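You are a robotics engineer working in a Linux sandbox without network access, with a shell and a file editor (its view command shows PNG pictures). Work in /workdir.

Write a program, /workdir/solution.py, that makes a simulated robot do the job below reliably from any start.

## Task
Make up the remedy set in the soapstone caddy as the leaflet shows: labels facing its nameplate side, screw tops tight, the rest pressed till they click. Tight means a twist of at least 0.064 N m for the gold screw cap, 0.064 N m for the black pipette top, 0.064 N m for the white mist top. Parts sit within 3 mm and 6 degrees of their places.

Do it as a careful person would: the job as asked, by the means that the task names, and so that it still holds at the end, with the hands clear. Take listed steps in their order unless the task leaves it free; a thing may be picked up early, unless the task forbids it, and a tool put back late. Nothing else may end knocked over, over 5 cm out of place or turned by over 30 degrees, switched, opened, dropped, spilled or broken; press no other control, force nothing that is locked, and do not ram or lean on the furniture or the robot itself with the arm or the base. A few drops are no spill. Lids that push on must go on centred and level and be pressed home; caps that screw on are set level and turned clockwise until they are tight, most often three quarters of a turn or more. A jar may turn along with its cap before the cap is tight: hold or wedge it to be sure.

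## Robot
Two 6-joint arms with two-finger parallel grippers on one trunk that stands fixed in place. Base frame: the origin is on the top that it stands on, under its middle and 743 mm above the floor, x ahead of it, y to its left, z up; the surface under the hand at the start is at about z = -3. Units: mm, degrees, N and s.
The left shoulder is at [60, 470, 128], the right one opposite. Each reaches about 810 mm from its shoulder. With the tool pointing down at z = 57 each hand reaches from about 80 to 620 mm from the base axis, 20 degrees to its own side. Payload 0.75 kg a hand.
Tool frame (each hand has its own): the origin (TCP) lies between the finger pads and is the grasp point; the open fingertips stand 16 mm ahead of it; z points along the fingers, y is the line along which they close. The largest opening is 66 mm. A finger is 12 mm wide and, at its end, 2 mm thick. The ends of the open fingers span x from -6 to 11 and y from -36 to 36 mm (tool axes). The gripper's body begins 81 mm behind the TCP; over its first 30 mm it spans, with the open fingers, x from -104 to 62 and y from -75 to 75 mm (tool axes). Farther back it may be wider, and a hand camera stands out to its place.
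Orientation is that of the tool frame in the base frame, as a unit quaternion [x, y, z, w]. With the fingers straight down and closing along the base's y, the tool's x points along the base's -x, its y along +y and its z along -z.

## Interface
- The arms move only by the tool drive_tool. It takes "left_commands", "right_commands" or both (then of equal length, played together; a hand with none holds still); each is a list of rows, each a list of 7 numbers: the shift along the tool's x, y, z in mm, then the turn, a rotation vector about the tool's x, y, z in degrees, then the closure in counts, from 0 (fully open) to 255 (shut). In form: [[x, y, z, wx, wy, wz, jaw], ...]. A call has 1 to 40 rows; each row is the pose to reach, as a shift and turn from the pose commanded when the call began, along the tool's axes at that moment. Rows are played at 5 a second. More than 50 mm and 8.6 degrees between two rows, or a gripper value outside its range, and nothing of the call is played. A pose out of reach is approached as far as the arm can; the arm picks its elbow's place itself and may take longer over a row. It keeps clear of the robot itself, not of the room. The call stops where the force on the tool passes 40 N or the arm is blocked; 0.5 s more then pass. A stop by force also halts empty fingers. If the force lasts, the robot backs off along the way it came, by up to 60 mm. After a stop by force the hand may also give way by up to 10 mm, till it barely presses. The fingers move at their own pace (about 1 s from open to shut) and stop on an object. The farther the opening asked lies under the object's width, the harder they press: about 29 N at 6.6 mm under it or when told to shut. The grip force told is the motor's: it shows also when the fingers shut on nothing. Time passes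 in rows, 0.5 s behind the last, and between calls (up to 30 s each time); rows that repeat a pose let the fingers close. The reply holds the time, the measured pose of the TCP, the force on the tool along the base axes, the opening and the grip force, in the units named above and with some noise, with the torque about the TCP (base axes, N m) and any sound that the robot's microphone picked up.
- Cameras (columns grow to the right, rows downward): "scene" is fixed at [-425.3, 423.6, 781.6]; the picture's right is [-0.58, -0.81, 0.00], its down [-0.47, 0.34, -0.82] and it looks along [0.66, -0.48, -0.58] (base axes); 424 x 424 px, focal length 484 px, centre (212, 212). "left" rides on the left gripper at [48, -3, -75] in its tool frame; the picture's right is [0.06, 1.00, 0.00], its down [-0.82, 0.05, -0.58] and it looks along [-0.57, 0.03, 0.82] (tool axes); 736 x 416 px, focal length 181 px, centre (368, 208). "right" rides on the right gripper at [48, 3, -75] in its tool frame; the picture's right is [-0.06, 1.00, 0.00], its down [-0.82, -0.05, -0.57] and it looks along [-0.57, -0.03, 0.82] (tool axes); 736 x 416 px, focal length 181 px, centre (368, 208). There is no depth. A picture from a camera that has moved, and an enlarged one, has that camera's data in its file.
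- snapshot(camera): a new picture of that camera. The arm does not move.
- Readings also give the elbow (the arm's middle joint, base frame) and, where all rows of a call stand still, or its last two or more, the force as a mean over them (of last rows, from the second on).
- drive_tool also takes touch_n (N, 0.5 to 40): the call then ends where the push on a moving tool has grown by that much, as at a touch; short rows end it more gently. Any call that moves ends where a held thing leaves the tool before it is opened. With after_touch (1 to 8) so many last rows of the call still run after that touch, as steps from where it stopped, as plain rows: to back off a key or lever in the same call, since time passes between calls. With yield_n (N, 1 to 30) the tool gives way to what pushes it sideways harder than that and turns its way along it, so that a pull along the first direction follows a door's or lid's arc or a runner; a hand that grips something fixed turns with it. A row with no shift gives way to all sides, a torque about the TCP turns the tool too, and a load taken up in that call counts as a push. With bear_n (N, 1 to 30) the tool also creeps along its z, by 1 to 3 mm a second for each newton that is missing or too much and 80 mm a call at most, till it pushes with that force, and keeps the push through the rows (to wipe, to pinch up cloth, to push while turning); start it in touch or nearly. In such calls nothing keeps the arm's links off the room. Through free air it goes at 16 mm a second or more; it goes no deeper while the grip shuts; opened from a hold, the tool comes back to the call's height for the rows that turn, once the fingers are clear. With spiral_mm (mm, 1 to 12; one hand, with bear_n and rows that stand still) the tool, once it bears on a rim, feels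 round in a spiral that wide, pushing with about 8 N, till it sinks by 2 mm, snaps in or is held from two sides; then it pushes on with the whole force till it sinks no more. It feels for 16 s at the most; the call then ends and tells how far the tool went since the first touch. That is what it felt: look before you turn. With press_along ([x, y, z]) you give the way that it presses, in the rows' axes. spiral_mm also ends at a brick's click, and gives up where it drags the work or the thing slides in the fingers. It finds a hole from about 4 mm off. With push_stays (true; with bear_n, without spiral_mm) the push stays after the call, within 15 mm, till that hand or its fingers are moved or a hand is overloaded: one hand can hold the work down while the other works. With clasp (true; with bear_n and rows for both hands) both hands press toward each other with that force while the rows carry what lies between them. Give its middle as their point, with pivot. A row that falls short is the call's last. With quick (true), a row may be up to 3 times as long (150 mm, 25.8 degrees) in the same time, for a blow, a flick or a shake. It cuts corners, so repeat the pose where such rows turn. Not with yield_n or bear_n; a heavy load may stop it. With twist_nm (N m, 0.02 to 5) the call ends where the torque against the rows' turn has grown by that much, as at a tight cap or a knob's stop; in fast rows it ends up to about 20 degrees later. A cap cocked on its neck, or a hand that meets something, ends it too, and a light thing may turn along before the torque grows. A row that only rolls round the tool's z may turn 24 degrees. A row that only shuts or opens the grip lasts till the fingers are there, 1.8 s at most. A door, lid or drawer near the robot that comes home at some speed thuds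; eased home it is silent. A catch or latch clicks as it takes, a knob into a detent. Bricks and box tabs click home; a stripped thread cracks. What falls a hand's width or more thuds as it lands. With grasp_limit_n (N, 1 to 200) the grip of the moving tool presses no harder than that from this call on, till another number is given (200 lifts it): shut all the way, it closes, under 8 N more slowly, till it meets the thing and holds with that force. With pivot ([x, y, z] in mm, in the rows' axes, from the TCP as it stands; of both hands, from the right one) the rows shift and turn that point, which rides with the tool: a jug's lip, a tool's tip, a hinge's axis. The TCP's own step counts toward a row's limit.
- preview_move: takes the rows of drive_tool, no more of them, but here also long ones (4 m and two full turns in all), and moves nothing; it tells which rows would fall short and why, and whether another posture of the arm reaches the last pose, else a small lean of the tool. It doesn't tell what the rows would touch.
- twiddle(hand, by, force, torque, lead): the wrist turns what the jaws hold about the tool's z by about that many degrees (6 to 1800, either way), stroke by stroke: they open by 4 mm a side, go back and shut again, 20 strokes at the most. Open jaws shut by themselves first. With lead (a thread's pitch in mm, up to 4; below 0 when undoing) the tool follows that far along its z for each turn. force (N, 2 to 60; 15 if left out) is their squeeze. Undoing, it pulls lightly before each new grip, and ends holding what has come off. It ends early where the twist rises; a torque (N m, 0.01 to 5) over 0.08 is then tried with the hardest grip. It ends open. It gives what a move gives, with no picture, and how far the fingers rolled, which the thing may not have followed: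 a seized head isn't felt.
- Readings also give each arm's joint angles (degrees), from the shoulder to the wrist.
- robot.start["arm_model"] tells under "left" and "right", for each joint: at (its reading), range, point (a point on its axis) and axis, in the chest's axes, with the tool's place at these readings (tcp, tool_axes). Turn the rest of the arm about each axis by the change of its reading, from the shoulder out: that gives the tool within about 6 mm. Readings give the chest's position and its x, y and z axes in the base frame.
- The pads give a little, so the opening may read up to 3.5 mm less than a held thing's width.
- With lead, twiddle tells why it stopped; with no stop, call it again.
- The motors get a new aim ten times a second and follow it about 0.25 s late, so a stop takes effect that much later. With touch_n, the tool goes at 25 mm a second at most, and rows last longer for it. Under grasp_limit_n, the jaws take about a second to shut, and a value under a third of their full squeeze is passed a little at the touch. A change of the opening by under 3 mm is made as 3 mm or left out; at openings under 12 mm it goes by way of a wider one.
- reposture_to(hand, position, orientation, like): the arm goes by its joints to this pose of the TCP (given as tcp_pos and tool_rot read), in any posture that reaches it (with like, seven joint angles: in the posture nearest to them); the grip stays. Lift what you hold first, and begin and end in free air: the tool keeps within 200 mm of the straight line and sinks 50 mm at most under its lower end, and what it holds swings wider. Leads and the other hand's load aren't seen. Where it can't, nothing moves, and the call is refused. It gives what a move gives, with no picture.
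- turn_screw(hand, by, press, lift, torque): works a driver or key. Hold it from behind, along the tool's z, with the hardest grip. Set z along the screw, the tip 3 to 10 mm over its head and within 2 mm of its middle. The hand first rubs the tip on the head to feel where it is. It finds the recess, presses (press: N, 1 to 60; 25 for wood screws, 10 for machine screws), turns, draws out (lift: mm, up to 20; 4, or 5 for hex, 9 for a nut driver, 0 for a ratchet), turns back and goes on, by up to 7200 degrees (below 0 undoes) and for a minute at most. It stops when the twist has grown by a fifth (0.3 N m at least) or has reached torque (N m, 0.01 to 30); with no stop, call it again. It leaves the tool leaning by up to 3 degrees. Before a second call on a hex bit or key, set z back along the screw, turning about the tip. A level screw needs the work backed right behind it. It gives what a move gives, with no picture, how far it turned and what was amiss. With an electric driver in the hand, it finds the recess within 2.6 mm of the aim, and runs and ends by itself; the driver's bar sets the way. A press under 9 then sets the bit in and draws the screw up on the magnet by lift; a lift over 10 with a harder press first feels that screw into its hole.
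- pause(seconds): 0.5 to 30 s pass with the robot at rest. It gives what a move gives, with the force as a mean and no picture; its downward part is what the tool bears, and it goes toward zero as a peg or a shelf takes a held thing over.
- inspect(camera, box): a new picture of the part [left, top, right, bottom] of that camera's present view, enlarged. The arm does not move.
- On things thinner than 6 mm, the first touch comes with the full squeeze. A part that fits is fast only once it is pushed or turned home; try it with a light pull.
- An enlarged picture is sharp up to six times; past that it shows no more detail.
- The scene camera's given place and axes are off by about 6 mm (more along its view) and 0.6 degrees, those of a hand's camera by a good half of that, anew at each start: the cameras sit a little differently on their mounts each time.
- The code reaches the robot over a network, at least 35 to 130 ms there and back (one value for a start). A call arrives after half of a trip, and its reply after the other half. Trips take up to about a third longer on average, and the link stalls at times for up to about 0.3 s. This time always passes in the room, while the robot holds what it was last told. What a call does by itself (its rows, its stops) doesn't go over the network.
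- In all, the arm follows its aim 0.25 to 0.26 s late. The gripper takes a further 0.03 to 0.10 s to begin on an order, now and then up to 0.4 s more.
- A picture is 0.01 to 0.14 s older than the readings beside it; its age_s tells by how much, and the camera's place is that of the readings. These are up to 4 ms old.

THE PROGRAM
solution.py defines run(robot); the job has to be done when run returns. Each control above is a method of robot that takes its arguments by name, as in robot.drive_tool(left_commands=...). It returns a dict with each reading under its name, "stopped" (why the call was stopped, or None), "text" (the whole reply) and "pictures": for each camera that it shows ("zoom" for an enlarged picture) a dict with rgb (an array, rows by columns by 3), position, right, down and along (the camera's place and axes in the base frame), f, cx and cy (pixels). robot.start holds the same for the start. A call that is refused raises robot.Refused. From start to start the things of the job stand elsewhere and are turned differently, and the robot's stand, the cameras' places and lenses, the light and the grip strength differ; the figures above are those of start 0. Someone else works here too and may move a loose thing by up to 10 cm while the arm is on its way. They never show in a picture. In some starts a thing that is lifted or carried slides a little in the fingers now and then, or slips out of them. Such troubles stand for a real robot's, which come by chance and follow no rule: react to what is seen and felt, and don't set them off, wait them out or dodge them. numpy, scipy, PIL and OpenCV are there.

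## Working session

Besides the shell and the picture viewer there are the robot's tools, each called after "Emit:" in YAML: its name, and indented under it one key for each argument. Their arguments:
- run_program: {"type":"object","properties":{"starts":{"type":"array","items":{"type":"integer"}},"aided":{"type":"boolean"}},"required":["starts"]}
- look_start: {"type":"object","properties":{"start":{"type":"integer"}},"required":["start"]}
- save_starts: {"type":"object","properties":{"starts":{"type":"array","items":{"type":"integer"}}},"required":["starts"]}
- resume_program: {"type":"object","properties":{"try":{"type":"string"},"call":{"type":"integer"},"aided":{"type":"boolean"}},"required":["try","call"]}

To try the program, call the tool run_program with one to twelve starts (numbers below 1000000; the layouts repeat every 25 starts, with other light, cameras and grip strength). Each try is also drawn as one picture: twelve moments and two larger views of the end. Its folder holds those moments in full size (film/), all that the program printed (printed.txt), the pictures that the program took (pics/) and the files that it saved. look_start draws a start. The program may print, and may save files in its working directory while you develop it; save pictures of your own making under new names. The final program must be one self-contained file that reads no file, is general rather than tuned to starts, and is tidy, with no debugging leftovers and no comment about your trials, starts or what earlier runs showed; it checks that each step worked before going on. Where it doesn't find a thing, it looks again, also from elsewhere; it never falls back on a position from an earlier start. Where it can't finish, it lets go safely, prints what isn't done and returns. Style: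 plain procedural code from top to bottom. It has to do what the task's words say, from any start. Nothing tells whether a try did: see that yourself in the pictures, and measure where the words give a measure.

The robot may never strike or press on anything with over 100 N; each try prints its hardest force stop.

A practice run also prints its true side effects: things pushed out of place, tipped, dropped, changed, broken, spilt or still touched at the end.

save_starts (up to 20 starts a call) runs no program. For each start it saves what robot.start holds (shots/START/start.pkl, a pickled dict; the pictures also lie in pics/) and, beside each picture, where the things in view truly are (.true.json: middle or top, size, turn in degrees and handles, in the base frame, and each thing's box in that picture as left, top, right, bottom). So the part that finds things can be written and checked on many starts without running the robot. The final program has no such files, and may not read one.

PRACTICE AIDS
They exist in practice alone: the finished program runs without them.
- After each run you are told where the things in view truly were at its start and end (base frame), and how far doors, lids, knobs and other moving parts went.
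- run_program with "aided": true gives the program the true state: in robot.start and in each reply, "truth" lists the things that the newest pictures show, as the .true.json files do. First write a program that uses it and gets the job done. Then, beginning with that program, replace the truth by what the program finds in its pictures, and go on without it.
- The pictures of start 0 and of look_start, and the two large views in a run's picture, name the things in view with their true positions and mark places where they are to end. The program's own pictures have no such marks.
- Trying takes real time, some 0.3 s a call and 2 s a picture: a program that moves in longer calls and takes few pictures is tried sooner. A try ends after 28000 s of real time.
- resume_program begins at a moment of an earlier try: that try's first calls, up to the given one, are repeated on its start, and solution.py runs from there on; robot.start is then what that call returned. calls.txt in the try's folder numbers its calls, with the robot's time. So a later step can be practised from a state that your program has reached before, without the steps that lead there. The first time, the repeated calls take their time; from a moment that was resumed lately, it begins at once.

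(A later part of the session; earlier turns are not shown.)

Emit:
run_program:
  starts: [400,406,408,410,417,418,419,420,421,422,423,424]

```text
start 400: the program ran to its end; ended at 1481 s after 1127 calls; force stops 0; side effects: none; picture: runs/045_start400/film.png
truly, at the start (base frame, mm): soapstone caddy middle [305.0, -83.0, 14.0], turned -90.0 degrees; blue square bottle middle [352.0, 285.0, 38.0], turned -92.0 degrees; green square bottle middle [378.0, 3.0, 30.0], turned 69.0 degrees; red square bottle middle [117.0, -126.0, 30.0], turned -32.0 degrees; open balm tin middle [270.0, 218.0, 17.0], turned -92.0 degrees; roller ball insert middle [206.0, -470.0, 4.0], turned -138.0 degrees; gold screw cap middle [202.0, -173.0, 9.0], turned 33.0 degrees; black pipette top middle [291.0, -421.0, 17.0], turned -84.0 degrees; white mist top middle [345.0, -363.0, 56.0], turned -90.0 degrees; red dust cap middle [192.0, -111.0, 10.0], turned 55.0 degrees; orange tin lid middle [537.0, -417.0, 3.0], turned 119.0 degrees; cap holder middle [303.0, -363.0, 28.0], turned -90.0 degrees; leaflet middle [559.0, -119.0, 129.0], turned -76.0 degrees; bottle board middle [310.0, 216.0, 1.0], turned -92.0 degrees; purple cloth middle [533.0, 321.0, 15.0], its own corners [[562.0, 361.0, -1.0], [602.0, 238.0, -3.0], [521.0, 346.0, 37.0], [491.0, 421.0, -3.0]], 27% lying open
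truly, at the end (base frame, mm): soapstone caddy middle [304.0, -83.0, 14.0], turned -90.0 degrees; blue square bottle middle [305.0, 13.0, 41.0], turned -93.0 degrees; green square bottle middle [305.0, -47.0, 41.0], turned -92.0 degrees; red square bottle middle [304.0, -107.0, 41.0], turned -92.0 degrees; open balm tin middle [304.0, -175.0, 37.0], turned 15.0 degrees; gold screw cap middle [305.0, 13.0, 78.0], turned 5.0 degrees; black pipette top middle [305.0, -47.0, 60.0], turned -16.0 degrees; white mist top middle [304.0, -107.0, 57.0], turned -62.0 degrees; red dust cap middle [304.0, -107.0, 91.0], turned -76.0 degrees; orange tin lid middle [304.0, -175.0, 46.0], turned -19.0 degrees; yellow t-shirt middle [306.0, 462.0, 31.0], its own corners (two of the hem, then the upper outer ends) [[245.0, 460.0, -2.0], [303.0, 465.0, -2.0], [339.0, 369.0, -2.0], [263.0, 533.0, -2.0]], the middle of its top edge [389.0, 448.0, -2.0], 19% lying open; cap holder middle [303.0, -363.0, 28.0], turned -90.0 degrees; bottle board middle [310.0, 216.0, 1.0], turned -92.0 degrees; purple cloth middle [533.0, 321.0, 15.0], its own corners [[562.0, 361.0, -1.0], [602.0, 238.0, -3.0], [521.0, 346.0, 37.0], [491.0, 421.0, -3.0]], 27% lying open
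With the tin: the tin is no longer where it was
The remedy set is made up.

start 406: the program ran to its end; ended at 1551 s after 1139 calls; force stops 0; side effects: none; picture: runs/045_start406/film.png
truly, at the start (base frame, mm): soapstone caddy middle [337.0, -99.0, 12.0], turned -78.0 degrees; blue square bottle middle [328.0, 271.0, 37.0], turned -82.0 degrees; green square bottle middle [345.0, 55.0, 27.0], turned 81.0 degrees; red square bottle middle [273.0, 337.0, 29.0], turned -131.0 degrees; open balm tin middle [258.0, 191.0, 15.0], turned -82.0 degrees; gold screw cap middle [348.0, -442.0, 16.0], turned 44.0 degrees; black pipette top middle [256.0, -168.0, 8.0], turned 1.0 degrees; white mist top middle [377.0, -358.0, 54.0], turned -86.0 degrees; red dust cap middle [308.0, -297.0, 16.0], turned -52.0 degrees; orange tin lid middle [203.0, -146.0, 1.0], turned 75.0 degrees; bottle board middle [298.0, 196.0, -1.0], turned -82.0 degrees; leaflet middle [558.0, -37.0, 128.0], turned -93.0 degrees; cap holder middle [335.0, -361.0, 26.0], turned -86.0 degrees; purple cloth middle [511.0, 339.0, 13.0], its own corners [[538.0, 380.0, -2.0], [587.0, 261.0, -4.0], [498.0, 362.0, 36.0], [462.0, 435.0, -4.0]], 27% lying open
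truly, at the end (base frame, mm): soapstone caddy middle [337.0, -99.0, 12.0], turned -78.0 degrees; blue square bottle middle [317.0, -5.0, 40.0], turned -81.0 degrees; green square bottle middle [330.0, -64.0, 40.0], turned -81.0 degrees; red square bottle middle [342.0, -122.0, 40.0], turned -79.0 degrees; open balm tin middle [356.0, -190.0, 35.0], turned 95.0 degrees; gold screw cap middle [317.0, -5.0, 76.0], turned 117.0 degrees; black pipette top middle [330.0, -64.0, 59.0], turned 83.0 degrees; white mist top middle [342.0, -122.0, 56.0], turned -146.0 degrees; red dust cap middle [342.0, -122.0, 90.0], turned -119.0 degrees; orange tin lid middle [356.0, -190.0, 45.0], turned -172.0 degrees; yellow t-shirt middle [274.0, 461.0, 30.0], its own corners (two of the hem, then the upper outer ends) [[214.0, 455.0, -3.0], [270.0, 464.0, -3.0], [315.0, 371.0, -4.0], [226.0, 529.0, -4.0]], the middle of its top edge [359.0, 453.0, -3.0], 19% lying open; cap holder middle [335.0, -361.0, 26.0], turned -86.0 degrees; bottle board middle [298.0, 196.0, -1.0], turned -82.0 degrees; purple cloth middle [511.0, 339.0, 13.0], its own corners [[538.0, 380.0, -2.0], [587.0, 261.0, -4.0], [498.0, 362.0, 36.0], [462.0, 435.0, -4.0]], 27% lying open
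The remedy set is made up.

start 408: the program ran to its end; ended at 1641 s after 1201 calls; force stops 0; side effects: none; picture: runs/045_start408/film.png
truly, at the start (base frame, mm): soapstone caddy middle [362.0, -47.0, 8.0], turned -103.0 degrees; blue square bottle middle [341.0, 303.0, 32.0], turned -73.0 degrees; green square bottle middle [345.0, 148.0, 32.0], turned -14.0 degrees; red square bottle middle [433.0, 325.0, 6.0], turned 108.0 degrees; open balm tin middle [284.0, 213.0, 11.0], turned -73.0 degrees; roller ball insert middle [324.0, -416.0, 6.0], turned 117.0 degrees; gold screw cap middle [470.0, -194.0, 3.0], turned -115.0 degrees; black pipette top middle [209.0, -115.0, 7.0], turned 175.0 degrees; white mist top middle [420.0, -315.0, 50.0], turned -75.0 degrees; red dust cap middle [197.0, -276.0, 4.0], turned 137.0 degrees; orange tin lid middle [402.0, -431.0, 5.0], turned -25.0 degrees; bottle board middle [323.0, 224.0, -5.0], turned -73.0 degrees; cap holder middle [379.0, -326.0, 22.0], turned -75.0 degrees; leaflet middle [569.0, -29.0, 123.0], turned -84.0 degrees
truly, at the end (base frame, mm): soapstone caddy middle [362.0, -47.0, 8.0], turned -103.0 degrees; blue square bottle middle [384.0, 46.0, 35.0], turned -105.0 degrees; green square bottle middle [370.0, -12.0, 35.0], turned -105.0 degrees; red square bottle middle [357.0, -71.0, 35.0], turned -104.0 degrees; open balm tin middle [343.0, -137.0, 31.0], turned 63.0 degrees; roller ball insert middle [384.0, 46.0, 72.0], turned -152.0 degrees; gold screw cap middle [384.0, 46.0, 72.0], turned -89.0 degrees; black pipette top middle [370.0, -12.0, 54.0], turned -30.0 degrees; white mist top middle [357.0, -71.0, 52.0], turned -115.0 degrees; red dust cap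 middle [357.0, -71.0, 85.0], turned 141.0 degrees; orange tin lid middle [343.0, -137.0, 40.0], turned 60.0 degrees; yellow t-shirt middle [274.0, 497.0, 25.0], its own corners (two of the hem, then the upper outer ends) [[213.0, 487.0, -8.0], [270.0, 499.0, -8.0], [318.0, 408.0, -8.0], [222.0, 562.0, -8.0]], the middle of its top edge [358.0, 492.0, -8.0], 19% lying open; cap holder middle [379.0, -326.0, 22.0], turned -75.0 degrees; bottle board middle [323.0, 224.0, -5.0], turned -73.0 degrees; purple cloth middle [515.0, 383.0, 9.0], its own corners [[540.0, 427.0, -7.0], [594.0, 310.0, -8.0], [491.0, 404.0, 32.0], [463.0, 482.0, -9.0]], 28% lying open
With the red bottle: the red bottle is no longer where it was
The remedy set is made up.

start 410: the program ran to its end; ended at 1527 s after 1100 calls; force stops 0; side effects: none; picture: runs/045_start410/film.png
truly, at the start (base frame, mm): soapstone caddy middle [301.0, -110.0, 10.0], turned -89.0 degrees; blue square bottle middle [348.0, 229.0, 35.0], turned -90.0 degrees; green square bottle middle [463.0, 112.0, 27.0], turned -160.0 degrees; red square bottle middle [431.0, -13.0, 27.0], turned 169.0 degrees; open balm tin middle [269.0, 158.0, 13.0], turned -90.0 degrees; roller ball insert middle [411.0, -271.0, 1.0], turned 24.0 degrees; gold screw cap middle [205.0, -144.0, 6.0], turned -65.0 degrees; black pipette top middle [427.0, -418.0, 6.0], turned 59.0 degrees; white mist top middle [355.0, -401.0, 52.0], turned -90.0 degrees; red dust cap middle [215.0, -251.0, 6.0], turned 133.0 degrees; orange tin lid middle [268.0, -571.0, -1.0], turned 88.0 degrees; bottle board middle [309.0, 158.0, -3.0], turned -90.0 degrees; cap holder middle [313.0, -402.0, 24.0], turned -90.0 degrees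; leaflet middle [568.0, -150.0, 126.0], turned -90.0 degrees; purple cloth middle [534.0, 286.0, 11.0], its own corners [[563.0, 325.0, -4.0], [604.0, 203.0, -6.0], [522.0, 310.0, 34.0], [491.0, 385.0, -6.0]], 27% lying open
truly, at the end (base frame, mm): soapstone caddy middle [301.0, -110.0, 10.0], turned -89.0 degrees; blue square bottle middle [300.0, -14.0, 38.0], turned -92.0 degrees; green square bottle middle [301.0, -74.0, 38.0], turned -91.0 degrees; red square bottle middle [302.0, -134.0, 38.0], turned -91.0 degrees; open balm tin middle [303.0, -202.0, 33.0], turned 0.0 degrees; roller ball insert middle [300.0, -14.0, 75.0], turned -162.0 degrees; gold screw cap middle [300.0, -14.0, 74.0], turned 13.0 degrees; black pipette top middle [301.0, -74.0, 57.0], turned 14.0 degrees; white mist top middle [302.0, -134.0, 54.0], turned -148.0 degrees; red dust cap middle [302.0, -134.0, 88.0], turned 133.0 degrees; orange tin lid middle [303.0, -202.0, 43.0], turned -136.0 degrees; yellow t-shirt middle [305.0, 423.0, 28.0], its own corners (two of the hem, then the upper outer ends) [[244.0, 420.0, -5.0], [302.0, 426.0, -5.0], [340.0, 330.0, -6.0], [261.0, 494.0, -6.0]], the middle of its top edge [389.0, 410.0, -5.0], 19% lying open; cap holder middle [313.0, -402.0, 24.0], turned -90.0 degrees; bottle board middle [309.0, 158.0, -3.0], turned -90.0 degrees; purple cloth middle [534.0, 286.0, 11.0], its own corners [[563.0, 325.0, -4.0], [604.0, 203.0, -6.0], [522.0, 310.0, 34.0], [491.0, 385.0, -6.0]], 27% lying open
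The remedy set is made up.

start 417: the program ran to its end; ended at 1621 s after 1203 calls; force stops 0; side effects: none; picture: runs/045_start417/film.png
truly, at the start (base frame, mm): soapstone caddy middle [325.0, -92.0, 9.0], turned -93.0 degrees; blue square bottle middle [373.0, 275.0, 33.0], turned -95.0 degrees; green square bottle middle [426.0, 64.0, 25.0], turned -113.0 degrees; red square bottle middle [488.0, 200.0, 25.0], turned -121.0 degrees; open balm tin middle [287.0, 213.0, 12.0], turned -95.0 degrees; roller ball insert middle [243.0, -178.0, 0.0], turned 24.0 degrees; gold screw cap middle [238.0, -507.0, 4.0], turned -126.0 degrees; black pipette top middle [188.0, -406.0, 9.0], turned 55.0 degrees; white mist top middle [338.0, -352.0, 51.0], turned -93.0 degrees; red dust cap middle [487.0, -335.0, 5.0], turned 172.0 degrees; orange tin lid middle [221.0, -247.0, 3.0], turned -76.0 degrees; yellow t-shirt middle [339.0, 474.0, 26.0], its own corners (two of the hem, then the upper outer ends) [[278.0, 475.0, -6.0], [335.0, 477.0, -7.0], [367.0, 379.0, -7.0], [299.0, 546.0, -7.0]], the middle of its top edge [421.0, 455.0, -7.0], 19% lying open; cap holder middle [296.0, -350.0, 23.0], turned -93.0 degrees; purple cloth middle [558.0, 322.0, 10.0], its own corners [[590.0, 360.0, -6.0], [623.0, 236.0, -7.0], [548.0, 347.0, 32.0], [522.0, 424.0, -8.0]], 27% lying open; bottle board middle [327.0, 209.0, -4.0], turned -95.0 degrees; leaflet middle [574.0, -71.0, 125.0], turned -97.0 degrees
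truly, at the end (base frame, mm): soapstone caddy middle [325.0, -92.0, 9.0], turned -93.0 degrees; blue square bottle middle [331.0, 4.0, 36.0], turned -96.0 degrees; green square bottle middle [327.0, -56.0, 36.0], turned -94.0 degrees; red square bottle middle [324.0, -116.0, 36.0], turned -95.0 degrees; open balm tin middle [320.0, -184.0, 32.0], turned 48.0 degrees; gold screw cap middle [331.0, 4.0, 73.0], turned -75.0 degrees; black pipette top middle [327.0, -56.0, 55.0], turned -2.0 degrees; white mist top middle [324.0, -116.0, 53.0], turned -46.0 degrees; red dust cap middle [324.0, -116.0, 86.0], turned 69.0 degrees; orange tin lid middle [320.0, -184.0, 41.0], turned 12.0 degrees; yellow t-shirt middle [339.0, 474.0, 26.0], its own corners (two of the hem, then the upper outer ends) [[278.0, 475.0, -6.0], [335.0, 477.0, -7.0], [367.0, 379.0, -7.0], [299.0, 546.0, -7.0]], the middle of its top edge [421.0, 455.0, -7.0], 19% lying open; cap holder middle [296.0, -350.0, 23.0], turned -93.0 degrees; bottle board middle [327.0, 209.0, -4.0], turned -95.0 degrees; purple cloth middle [558.0, 322.0, 10.0], its own corners [[590.0, 360.0, -6.0], [623.0, 236.0, -7.0], [548.0, 347.0, 32.0], [522.0, 424.0, -8.0]], 27% lying open
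The remedy set is made up.

start 418: the program ran to its end; ended at 1665 s after 1171 calls; force stops 0; side effects: none; picture: runs/045_start418/film.png
truly, at the start (base frame, mm): soapstone caddy middle [323.0, -68.0, 12.0], turned -86.0 degrees; blue square bottle middle [340.0, 292.0, 36.0], turned -85.0 degrees; green square bottle middle [428.0, 80.0, 10.0], turned 53.0 degrees; red square bottle middle [212.0, -108.0, 28.0], turned -168.0 degrees; open balm tin middle [267.0, 215.0, 15.0], turned -85.0 degrees; roller ball insert middle [499.0, -392.0, 2.0], turned 167.0 degrees; gold screw cap middle [442.0, -480.0, 7.0], turned -107.0 degrees; black pipette top middle [487.0, -448.0, 7.0], turned 74.0 degrees; white mist top middle [405.0, -349.0, 54.0], turned -86.0 degrees; red dust cap middle [179.0, -282.0, 8.0], turned -112.0 degrees; orange tin lid middle [279.0, -266.0, 7.0], turned 106.0 degrees; leaflet middle [569.0, -17.0, 127.0], turned -81.0 degrees; bottle board middle [307.0, 219.0, -1.0], turned -85.0 degrees; cap holder middle [363.0, -352.0, 26.0], turned -86.0 degrees; purple cloth middle [520.0, 364.0, 12.0], its own corners [[546.0, 406.0, -3.0], [597.0, 288.0, -5.0], [507.0, 387.0, 35.0], [470.0, 460.0, -5.0]], 27% lying open
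truly, at the end (base frame, mm): soapstone caddy middle [323.0, -68.0, 12.0], turned -86.0 degrees; blue square bottle middle [317.0, 28.0, 39.0], turned -89.0 degrees; green square bottle middle [321.0, -32.0, 39.0], turned -88.0 degrees; red square bottle middle [325.0, -92.0, 39.0], turned -88.0 degrees; open balm tin middle [329.0, -161.0, 35.0], turned -32.0 degrees; roller ball insert middle [317.0, 28.0, 76.0], turned -168.0 degrees; gold screw cap middle [317.0, 28.0, 76.0], turned 17.0 degrees; black pipette top middle [321.0, -32.0, 58.0], turned 16.0 degrees; white mist top middle [325.0, -92.0, 55.0], turned -162.0 degrees; red dust cap middle [325.0, -92.0, 89.0], turned -9.0 degrees; orange tin lid middle [329.0, -161.0, 44.0], turned 88.0 degrees; yellow t-shirt middle [282.0, 483.0, 29.0], its own corners (two of the hem, then the upper outer ends) [[221.0, 475.0, -4.0], [278.0, 486.0, -4.0], [324.0, 393.0, -4.0], [232.0, 549.0, -4.0]], the middle of its top edge [366.0, 476.0, -4.0], 19% lying open; cap holder middle [363.0, -352.0, 26.0], turned -86.0 degrees; bottle board middle [307.0, 219.0, -1.0], turned -85.0 degrees; purple cloth middle [520.0, 364.0, 12.0], its own corners [[546.0, 406.0, -3.0], [597.0, 288.0, -5.0], [507.0, 387.0, 35.0], [470.0, 460.0, -5.0]], 27% lying open
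The remedy set is made up.

start 419: the program ran to its end; ended at 1548 s after 1178 calls; force stops 0; side effects: none; picture: runs/045_start419/film.png
truly, at the start (base frame, mm): soapstone caddy middle [273.0, -87.0, 10.0], turned -98.0 degrees; blue square bottle middle [350.0, 291.0, 35.0], turned -87.0 degrees; green square bottle middle [262.0, 317.0, 35.0], turned 130.0 degrees; red square bottle middle [390.0, 58.0, 27.0], turned -137.0 degrees; open balm tin middle [273.0, 217.0, 13.0], turned -87.0 degrees; roller ball insert middle [370.0, -157.0, 1.0], turned -62.0 degrees; gold screw cap middle [69.0, -247.0, 6.0], turned -66.0 degrees; black pipette top middle [315.0, -486.0, 10.0], turned -15.0 degrees; white mist top middle [326.0, -350.0, 52.0], turned -93.0 degrees; red dust cap middle [160.0, -375.0, 6.0], turned -110.0 degrees; orange tin lid middle [56.0, -339.0, -1.0], turned -110.0 degrees; cap holder middle [284.0, -348.0, 24.0], turned -93.0 degrees; leaflet middle [536.0, -108.0, 126.0], turned -91.0 degrees; bottle board middle [313.0, 219.0, -3.0], turned -87.0 degrees
truly, at the end (base frame, mm): soapstone caddy middle [273.0, -87.0, 10.0], turned -98.0 degrees; blue square bottle middle [287.0, 8.0, 38.0], turned -101.0 degrees; green square bottle middle [278.0, -52.0, 38.0], turned -101.0 degrees; red square bottle middle [270.0, -111.0, 38.0], turned -100.0 degrees; open balm tin middle [260.0, -179.0, 33.0], turned -14.0 degrees; roller ball insert middle [287.0, 8.0, 75.0], turned 175.0 degrees; gold screw cap middle [287.0, 8.0, 74.0], turned -131.0 degrees; black pipette top middle [278.0, -52.0, 57.0], turned 4.0 degrees; white mist top middle [270.0, -111.0, 54.0], turned 81.0 degrees; red dust cap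 middle [270.0, -111.0, 88.0], turned 41.0 degrees; orange tin lid middle [260.0, -179.0, 43.0], turned 99.0 degrees; yellow t-shirt middle [320.0, 476.0, 28.0], its own corners (two of the hem, then the upper outer ends) [[259.0, 477.0, -5.0], [317.0, 480.0, -5.0], [350.0, 382.0, -6.0], [280.0, 549.0, -6.0]], the middle of its top edge [403.0, 459.0, -5.0], 19% lying open; cap holder middle [284.0, -348.0, 24.0], turned -93.0 degrees; bottle board middle [313.0, 219.0, -3.0], turned -87.0 degrees; purple cloth middle [541.0, 327.0, 11.0], its own corners [[572.0, 365.0, -4.0], [607.0, 241.0, -6.0], [530.0, 351.0, 34.0], [504.0, 428.0, -6.0]], 27% lying open
The remedy set is made up.

start 420: the program ran to its end; ended at 1671 s after 1264 calls; force stops 0; side effects: none; picture: runs/045_start420/film.png
truly, at the start (base frame, mm): soapstone caddy middle [313.0, -150.0, 11.0], turned -94.0 degrees; blue square bottle middle [369.0, 214.0, 35.0], turned -92.0 degrees; green square bottle middle [416.0, -35.0, 27.0], turned 64.0 degrees; red square bottle middle [417.0, 283.0, 27.0], turned 105.0 degrees; open balm tin middle [287.0, 147.0, 14.0], turned -92.0 degrees; roller ball insert middle [207.0, -512.0, 1.0], turned -140.0 degrees; gold screw cap middle [395.0, -215.0, 6.0], turned -111.0 degrees; black pipette top middle [427.0, -469.0, 11.0], turned 139.0 degrees; white mist top middle [351.0, -415.0, 53.0], turned -92.0 degrees; red dust cap middle [108.0, -155.0, 7.0], turned 139.0 degrees; orange tin lid middle [84.0, -258.0, 0.0], turned 0.0 degrees; yellow t-shirt middle [334.0, 411.0, 28.0], its own corners (two of the hem, then the upper outer ends) [[273.0, 410.0, -5.0], [330.0, 414.0, -5.0], [365.0, 316.0, -5.0], [293.0, 482.0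, -5.0]], the middle of its top edge [416.0, 394.0, -5.0], 19% lying open; purple cloth middle [556.0, 264.0, 12.0], its own corners [[587.0, 302.0, -4.0], [624.0, 179.0, -6.0], [546.0, 288.0, 34.0], [518.0, 365.0, -6.0]], 27% lying open; cap holder middle [309.0, -414.0, 25.0], turned -92.0 degrees; bottle board middle [327.0, 146.0, -2.0], turned -92.0 degrees; leaflet middle [567.0, -111.0, 126.0], turned -94.0 degrees
truly, at the end (base frame, mm): soapstone caddy middle [313.0, -150.0, 11.0], turned -94.0 degrees; blue square bottle middle [319.0, -55.0, 38.0], turned -96.0 degrees; green square bottle middle [315.0, -114.0, 38.0], turned -96.0 degrees; red square bottle middle [312.0, -175.0, 38.0], turned -94.0 degrees; open balm tin middle [308.0, -243.0, 34.0], turned 1.0 degrees; gold screw cap middle [319.0, -55.0, 75.0], turned 130.0 degrees; black pipette top middle [315.0, -114.0, 57.0], turned -20.0 degrees; white mist top middle [312.0, -175.0, 55.0], turned 28.0 degrees; red dust cap middle [312.0, -175.0, 88.0], turned -146.0 degrees; orange tin lid middle [308.0, -243.0, 43.0], turned -32.0 degrees; yellow t-shirt middle [334.0, 411.0, 28.0], its own corners (two of the hem, then the upper outer ends) [[273.0, 410.0, -5.0], [330.0, 414.0, -5.0], [365.0, 316.0, -5.0], [293.0, 482.0, -5.0]], the middle of its top edge [416.0, 394.0, -5.0], 19% lying open; cap holder middle [310.0, -414.0, 25.0], turned -92.0 degrees; bottle board middle [327.0, 146.0, -2.0], turned -92.0 degrees; purple cloth middle [556.0, 264.0, 12.0], its own corners [[587.0, 302.0, -4.0], [624.0, 179.0, -6.0], [546.0, 288.0, 34.0], [518.0, 365.0, -6.0]], 27% lying open
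With the gold cap: the gold cap is no longer where it was
The remedy set is made up.

start 421: the program ran to its end; ended at 1683 s after 1150 calls; force stops 0; side effects: none; picture: runs/045_start421/film.png
truly, at the start (base frame, mm): soapstone caddy middle [380.0, -25.0, 17.0], turned -84.0 degrees; blue square bottle middle [355.0, 332.0, 42.0], turned -83.0 degrees; green square bottle middle [449.0, 293.0, 15.0], turned 168.0 degrees; red square bottle middle [376.0, 170.0, 42.0], turned -136.0 degrees; open balm tin middle [284.0, 252.0, 20.0], turned -83.0 degrees; roller ball insert middle [477.0, -209.0, 8.0], turned 170.0 degrees; gold screw cap middle [262.0, -64.0, 12.0], turned -50.0 degrees; black pipette top middle [286.0, -198.0, 13.0], turned 140.0 degrees; white mist top middle [435.0, -293.0, 59.0], turned -83.0 degrees; red dust cap middle [290.0, -377.0, 12.0], turned 99.0 degrees; orange tin lid middle [596.0, -323.0, 6.0], turned 67.0 degrees; cap holder middle [394.0, -298.0, 31.0], turned -83.0 degrees; bottle board middle [324.0, 257.0, 4.0], turned -83.0 degrees; leaflet middle [607.0, -29.0, 133.0], turned -84.0 degrees; purple cloth middle [532.0, 410.0, 18.0], its own corners [[557.0, 453.0, 2.0], [612.0, 336.0, 1.0], [518.0, 432.0, 40.0], [479.0, 504.0, 1.0]], 27% lying open
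truly, at the end (base frame, mm): soapstone caddy middle [380.0, -25.0, 17.0], turned -84.0 degrees; blue square bottle middle [370.0, 71.0, 45.0], turned -86.0 degrees; green square bottle middle [377.0, 11.0, 45.0], turned -86.0 degrees; red square bottle middle [383.0, -49.0, 45.0], turned -86.0 degrees; open balm tin middle [390.0, -116.0, 40.0], turned -163.0 degrees; gold screw cap middle [370.0, 71.0, 81.0], turned 21.0 degrees; black pipette top middle [377.0, 11.0, 63.0], turned 4.0 degrees; white mist top middle [383.0, -49.0, 61.0], turned -31.0 degrees; red dust cap middle [383.0, -49.0, 94.0], turned -37.0 degrees; orange tin lid middle [390.0, -116.0, 49.0], turned -70.0 degrees; yellow t-shirt middle [290.0, 520.0, 35.0], its own corners (two of the hem, then the upper outer ends) [[229.0, 510.0, 2.0], [286.0, 523.0, 1.0], [335.0, 432.0, 1.0], [238.0, 585.0, 1.0]], the middle of its top edge [374.0, 517.0, 2.0], 19% lying open; bottle board middle [324.0, 257.0, 4.0], turned -83.0 degrees; cap holder middle [394.0, -298.0, 31.0], turned -83.0 degrees; purple cloth middle [532.0, 409.0, 18.0], its own corners [[557.0, 453.0, 3.0], [612.0, 336.0, 1.0], [511.0, 430.0, 41.0], [480.0, 509.0, 1.0]], 27% lying open
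The remedy set is made up.

start 422: the program ran to its end; ended at 1667 s after 1190 calls; force stops 0; side effects: none; picture: runs/045_start422/film.png
truly, at the start (base frame, mm): soapstone caddy middle [302.0, -113.0, 8.0], turned -95.0 degrees; blue square bottle middle [379.0, 241.0, 32.0], turned -92.0 degrees; green square bottle middle [215.0, 259.0, 6.0], turned -175.0 degrees; red square bottle middle [400.0, -176.0, 24.0], turned 42.0 degrees; open balm tin middle [297.0, 173.0, 11.0], turned -92.0 degrees; roller ball insert middle [389.0, -384.0, -2.0], turned -121.0 degrees; gold screw cap middle [400.0, -336.0, 3.0], turned -157.0 degrees; black pipette top middle [364.0, -260.0, 3.0], turned 134.0 degrees; white mist top middle [318.0, -396.0, 50.0], turned -95.0 degrees; red dust cap middle [452.0, -448.0, 4.0], turned -136.0 degrees; orange tin lid middle [171.0, -167.0, -3.0], turned 32.0 degrees; bottle board middle [337.0, 172.0, -5.0], turned -92.0 degrees; leaflet middle [579.0, -140.0, 123.0], turned -101.0 degrees; cap holder middle [277.0, -392.0, 22.0], turned -95.0 degrees; purple cloth middle [564.0, 270.0, 9.0], its own corners [[597.0, 307.0, -7.0], [626.0, 181.0, -9.0], [555.0, 295.0, 31.0], [532.0, 373.0, -9.0]], 27% lying open
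truly, at the end (base frame, mm): soapstone caddy middle [302.0, -113.0, 8.0], turned -95.0 degrees; blue square bottle middle [311.0, -17.0, 35.0], turned -97.0 degrees; green square bottle middle [306.0, -77.0, 35.0], turned -98.0 degrees; red square bottle middle [300.0, -137.0, 35.0], turned -97.0 degrees; open balm tin middle [294.0, -204.0, 31.0], turned 11.0 degrees; roller ball insert middle [311.0, -17.0, 72.0], turned 174.0 degrees; gold screw cap middle [311.0, -17.0, 72.0], turned -10.0 degrees; black pipette top middle [306.0, -77.0, 54.0], turned -8.0 degrees; white mist top middle [300.0, -137.0, 51.0], turned 107.0 degrees; red dust cap middle [300.0, -137.0, 85.0], turned -69.0 degrees; orange tin lid middle [294.0, -204.0, 40.0], turned -6.0 degrees; yellow t-shirt middle [351.0, 430.0, 25.0], its own corners (two of the hem, then the upper outer ends) [[290.0, 433.0, -8.0], [347.0, 433.0, -8.0], [376.0, 334.0, -8.0], [314.0, 504.0, -8.0]], the middle of its top edge [432.0, 408.0, -8.0], 19% lying open; cap holder middle [277.0, -392.0, 22.0], turned -95.0 degrees; bottle board middle [337.0, 172.0, -5.0], turned -92.0 degrees; purple cloth middle [564.0, 270.0, 9.0], its own corners [[597.0, 307.0, -7.0], [626.0, 181.0, -9.0], [555.0, 295.0, 31.0], [532.0, 373.0, -9.0]], 27% lying open
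The remedy set is made up.

start 423: the program ran to its end; ended at 1474 s after 1112 calls; force stops 0; side effects: none; picture: runs/045_start423/film.png
truly, at the start (base frame, mm): soapstone caddy middle [299.0, -100.0, 14.0], turned -97.0 degrees; blue square bottle middle [340.0, 252.0, 39.0], turned -89.0 degrees; green square bottle middle [369.0, 195.0, 39.0], turned -89.0 degrees; red square bottle middle [158.0, -114.0, 31.0], turned 45.0 degrees; open balm tin middle [261.0, 181.0, 17.0], turned -89.0 degrees; roller ball insert middle [341.0, -518.0, 5.0], turned -67.0 degrees; gold screw cap middle [189.0, -204.0, 9.0], turned -6.0 degrees; black pipette top middle [360.0, -406.0, 14.0], turned -97.0 degrees; white mist top middle [315.0, -365.0, 56.0], turned -92.0 degrees; red dust cap middle [67.0, -229.0, 10.0], turned -1.0 degrees; orange tin lid middle [389.0, -364.0, 3.0], turned -164.0 degrees; leaflet middle [519.0, -51.0, 130.0], turned -87.0 degrees; bottle board middle [301.0, 181.0, 1.0], turned -89.0 degrees; cap holder middle [273.0, -363.0, 28.0], turned -92.0 degrees; purple cloth middle [525.0, 313.0, 15.0], its own corners [[556.0, 352.0, -1.0], [591.0, 228.0, -2.0], [514.0, 338.0, 37.0], [487.0, 415.0, -2.0]], 27% lying open
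truly, at the end (base frame, mm): soapstone caddy middle [299.0, -100.0, 14.0], turned -97.0 degrees; blue square bottle middle [311.0, -5.0, 42.0], turned -99.0 degrees; green square bottle middle [304.0, -64.0, 42.0], turned -100.0 degrees; red square bottle middle [296.0, -124.0, 42.0], turned -98.0 degrees; open balm tin middle [288.0, -192.0, 37.0], turned 12.0 degrees; roller ball insert middle [311.0, -5.0, 78.0], turned -124.0 degrees; gold screw cap middle [311.0, -5.0, 78.0], turned 11.0 degrees; black pipette top middle [304.0, -64.0, 60.0], turned 19.0 degrees; white mist top middle [296.0, -124.0, 58.0], turned -114.0 degrees; red dust cap middle [296.0, -124.0, 91.0], turned 101.0 degrees; orange tin lid middle [288.0, -192.0, 46.0], turned 143.0 degrees; yellow t-shirt middle [303.0, 461.0, 32.0], its own corners (two of the hem, then the upper outer ends) [[242.0, 461.0, -1.0], [299.0, 465.0, -2.0], [333.0, 367.0, -2.0], [262.0, 534.0, -2.0]], the middle of its top edge [385.0, 444.0, -1.0], 19% lying open; cap holder middle [274.0, -363.0, 28.0], turned -92.0 degrees; bottle board middle [301.0, 181.0, 1.0], turned -89.0 degrees; purple cloth middle [525.0, 313.0, 15.0], its own corners [[556.0, 352.0, -1.0], [591.0, 228.0, -2.0], [514.0, 338.0, 37.0], [487.0, 415.0, -2.0]], 27% lying open
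The remedy set is made up.

start 424: the program ran to its end; ended at 1711 s after 1225 calls; force stops 0; side effects: none; picture: runs/045_start424/film.png
truly, at the start (base frame, mm): soapstone caddy middle [300.0, -11.0, 14.0], turned -88.0 degrees; blue square bottle middle [320.0, 318.0, 39.0], turned -88.0 degrees; green square bottle middle [320.0, 188.0, 39.0], turned 7.0 degrees; red square bottle middle [388.0, 281.0, 33.0], turned -157.0 degrees; open balm tin middle [243.0, 245.0, 17.0], turned -88.0 degrees; roller ball insert middle [403.0, -240.0, 5.0], turned -1.0 degrees; gold screw cap middle [142.0, -193.0, 9.0], turned -31.0 degrees; black pipette top middle [293.0, -456.0, 10.0], turned 34.0 degrees; white mist top middle [348.0, -311.0, 56.0], turned -88.0 degrees; red dust cap middle [507.0, -244.0, 10.0], turned -103.0 degrees; orange tin lid middle [159.0, -61.0, 3.0], turned 24.0 degrees; leaflet middle [506.0, 12.0, 130.0], turned -88.0 degrees; cap holder middle [306.0, -313.0, 28.0], turned -88.0 degrees; bottle board middle [283.0, 247.0, 1.0], turned -88.0 degrees; purple cloth middle [504.0, 381.0, 15.0], its own corners [[532.0, 422.0, 0.0], [577.0, 301.0, -2.0], [491.0, 405.0, 38.0], [458.0, 479.0, -2.0]], 27% lying open
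truly, at the end (base frame, mm): soapstone caddy middle [300.0, -11.0, 14.0], turned -88.0 degrees; blue square bottle middle [297.0, 85.0, 42.0], turned -91.0 degrees; green square bottle middle [298.0, 25.0, 42.0], turned -90.0 degrees; red square bottle middle [300.0, -35.0, 42.0], turned -90.0 degrees; open balm tin middle [303.0, -103.0, 37.0], turned 4.0 degrees; roller ball insert middle [297.0, 85.0, 79.0], turned 164.0 degrees; gold screw cap middle [297.0, 85.0, 78.0], turned -121.0 degrees; black pipette top middle [298.0, 25.0, 61.0], turned -75.0 degrees; white mist top middle [300.0, -35.0, 58.0], turned -64.0 degrees; red dust cap middle [300.0, -35.0, 92.0], turned -162.0 degrees; orange tin lid middle [303.0, -103.0, 46.0], turned -113.0 degrees; yellow t-shirt middle [271.0, 512.0, 32.0], its own corners (two of the hem, then the upper outer ends) [[210.0, 507.0, -1.0], [267.0, 514.0, -1.0], [309.0, 420.0, -2.0], [225.0, 580.0, -2.0]], the middle of its top edge [355.0, 501.0, -1.0], 19% lying open; cap holder middle [306.0, -313.0, 28.0], turned -87.0 degrees; bottle board middle [283.0, 247.0, 1.0], turned -88.0 degrees; purple cloth middle [504.0, 381.0, 15.0], its own corners [[532.0, 422.0, 0.0], [577.0, 301.0, -2.0], [491.0, 405.0, 38.0], [458.0, 479.0, -2.0]], 27% lying open
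With the green bottle: stopped in row 12 (left hand): the held thing left the tool; the commanded pose is now the measured one
The remedy set is made up.
```

View /workdir/runs/045_start424/film.png

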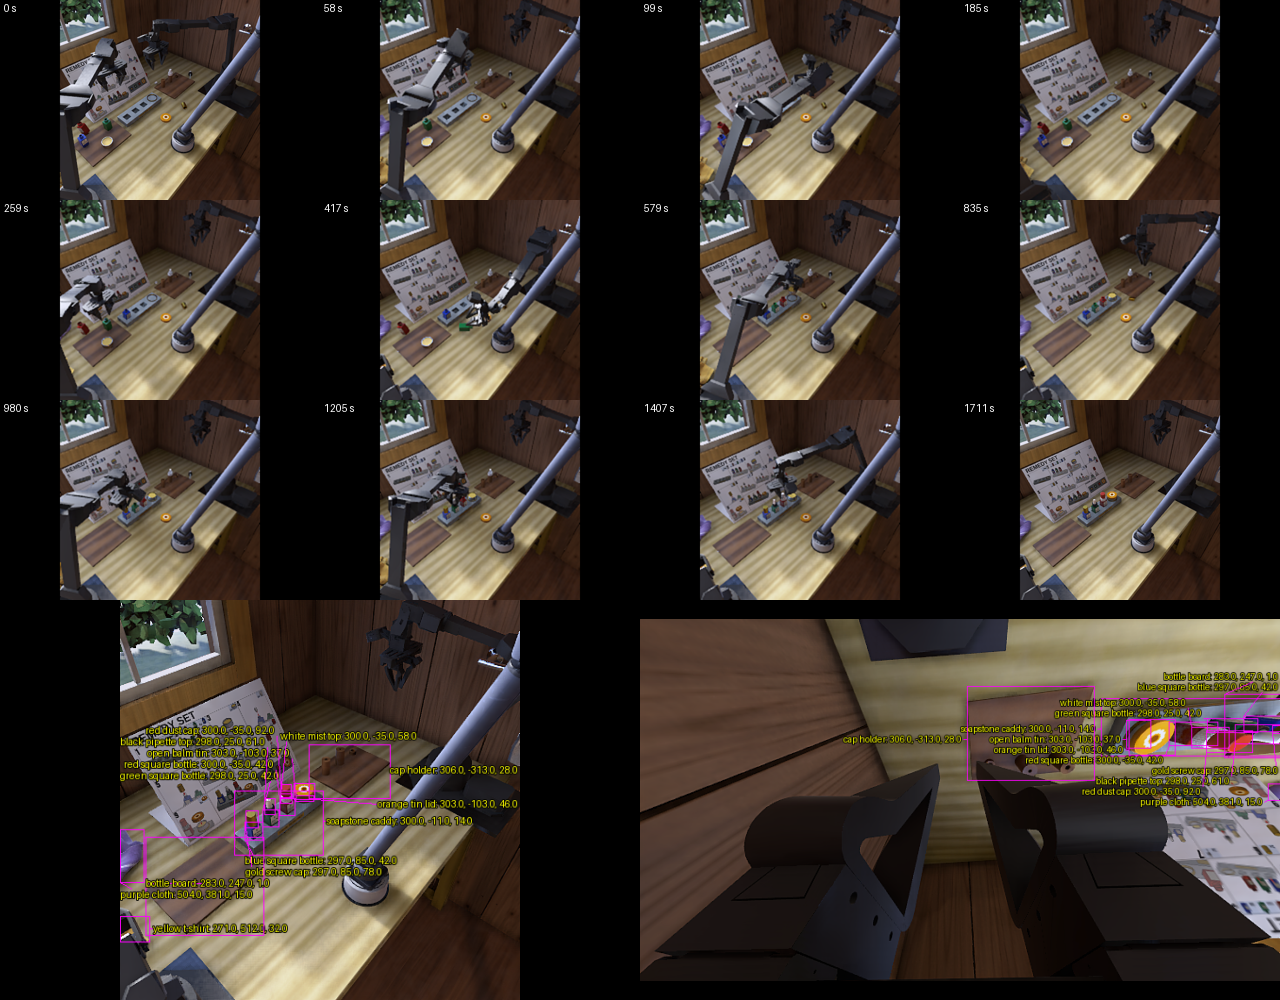

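```bash
cd /workdir/runs/045_start424; ls; head -c 1500 calls.txt; echo; grep -c . calls.txt; grep -i -n "snap\|click\|thud\|crack" calls.txt | head -20
```

```text
calls.txt
film
film.png
pics
printed.txt
solution.py
1 1.6 s reposture_to
2 3.4 s reposture_to
3 3.5 s preview_move
4 7.9 s drive_tool
5 8.0 s inspect
6 8.7 s preview_move
7 8.9 s preview_move
8 12.7 s drive_tool
9 12.8 s inspect
10 13.4 s preview_move
11 13.5 s preview_move
12 16.3 s drive_tool
13 16.4 s inspect
14 17.0 s preview_move
15 17.1 s preview_move
16 20.9 s drive_tool
17 21.0 s inspect
18 21.7 s preview_move
19 21.8 s preview_move
20 27.2 s drive_tool
21 27.3 s inspect
22 27.9 s preview_move
23 28.0 s preview_move
24 34.2 s drive_tool
25 34.3 s inspect
26 34.9 s preview_move
27 35.0 s preview_move
28 37.2 s drive_tool
29 37.3 s inspect
30 37.9 s preview_move
31 38.0 s preview_move
32 43.0 s drive_tool
33 43.1 s inspect
34 43.8 s preview_move
35 43.9 s preview_move
36 46.5 s drive_tool
37 46.6 s inspect
38 47.1 s preview_move
39 52.1 s drive_tool
40 52.2 s preview_move
41 57.0 s drive_tool
42 57.1 s inspect
43 58.4 s preview_move
44 58.5 s preview_move
45 65.5 s drive_tool
46 65.6 s inspect
47 66.5 s preview_move
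48 66.7 s preview_move
49 69.8 s drive_tool
50 70.0 s inspect
51 70.9 s preview_move
52 71.0 s preview_move
53 76.8 s drive_tool
54 76.9 s inspect
55 77.9 s preview_move
56 78.0 s preview_move
57 81.4 s drive_tool
58 81.5 s inspect
59 82.3 s preview_move
60 82.4 s preview_move
61 88.4 s drive_tool
62 88.5 s inspect
63 89.4 s preview_move
64 89.5 s preview_move
65 92.1 s drive_tool
66 92.2 s inspect
67 93.2 s preview_move
68 93.3 s preview_move
69 98.5 s drive_tool
70 98.7 s inspect
71 99.6 s preview_move
72 9
1225
```

```bash
cd /workdir; cmp solution.py /tmp/sol_045.py && echo same
```

```text
same
```

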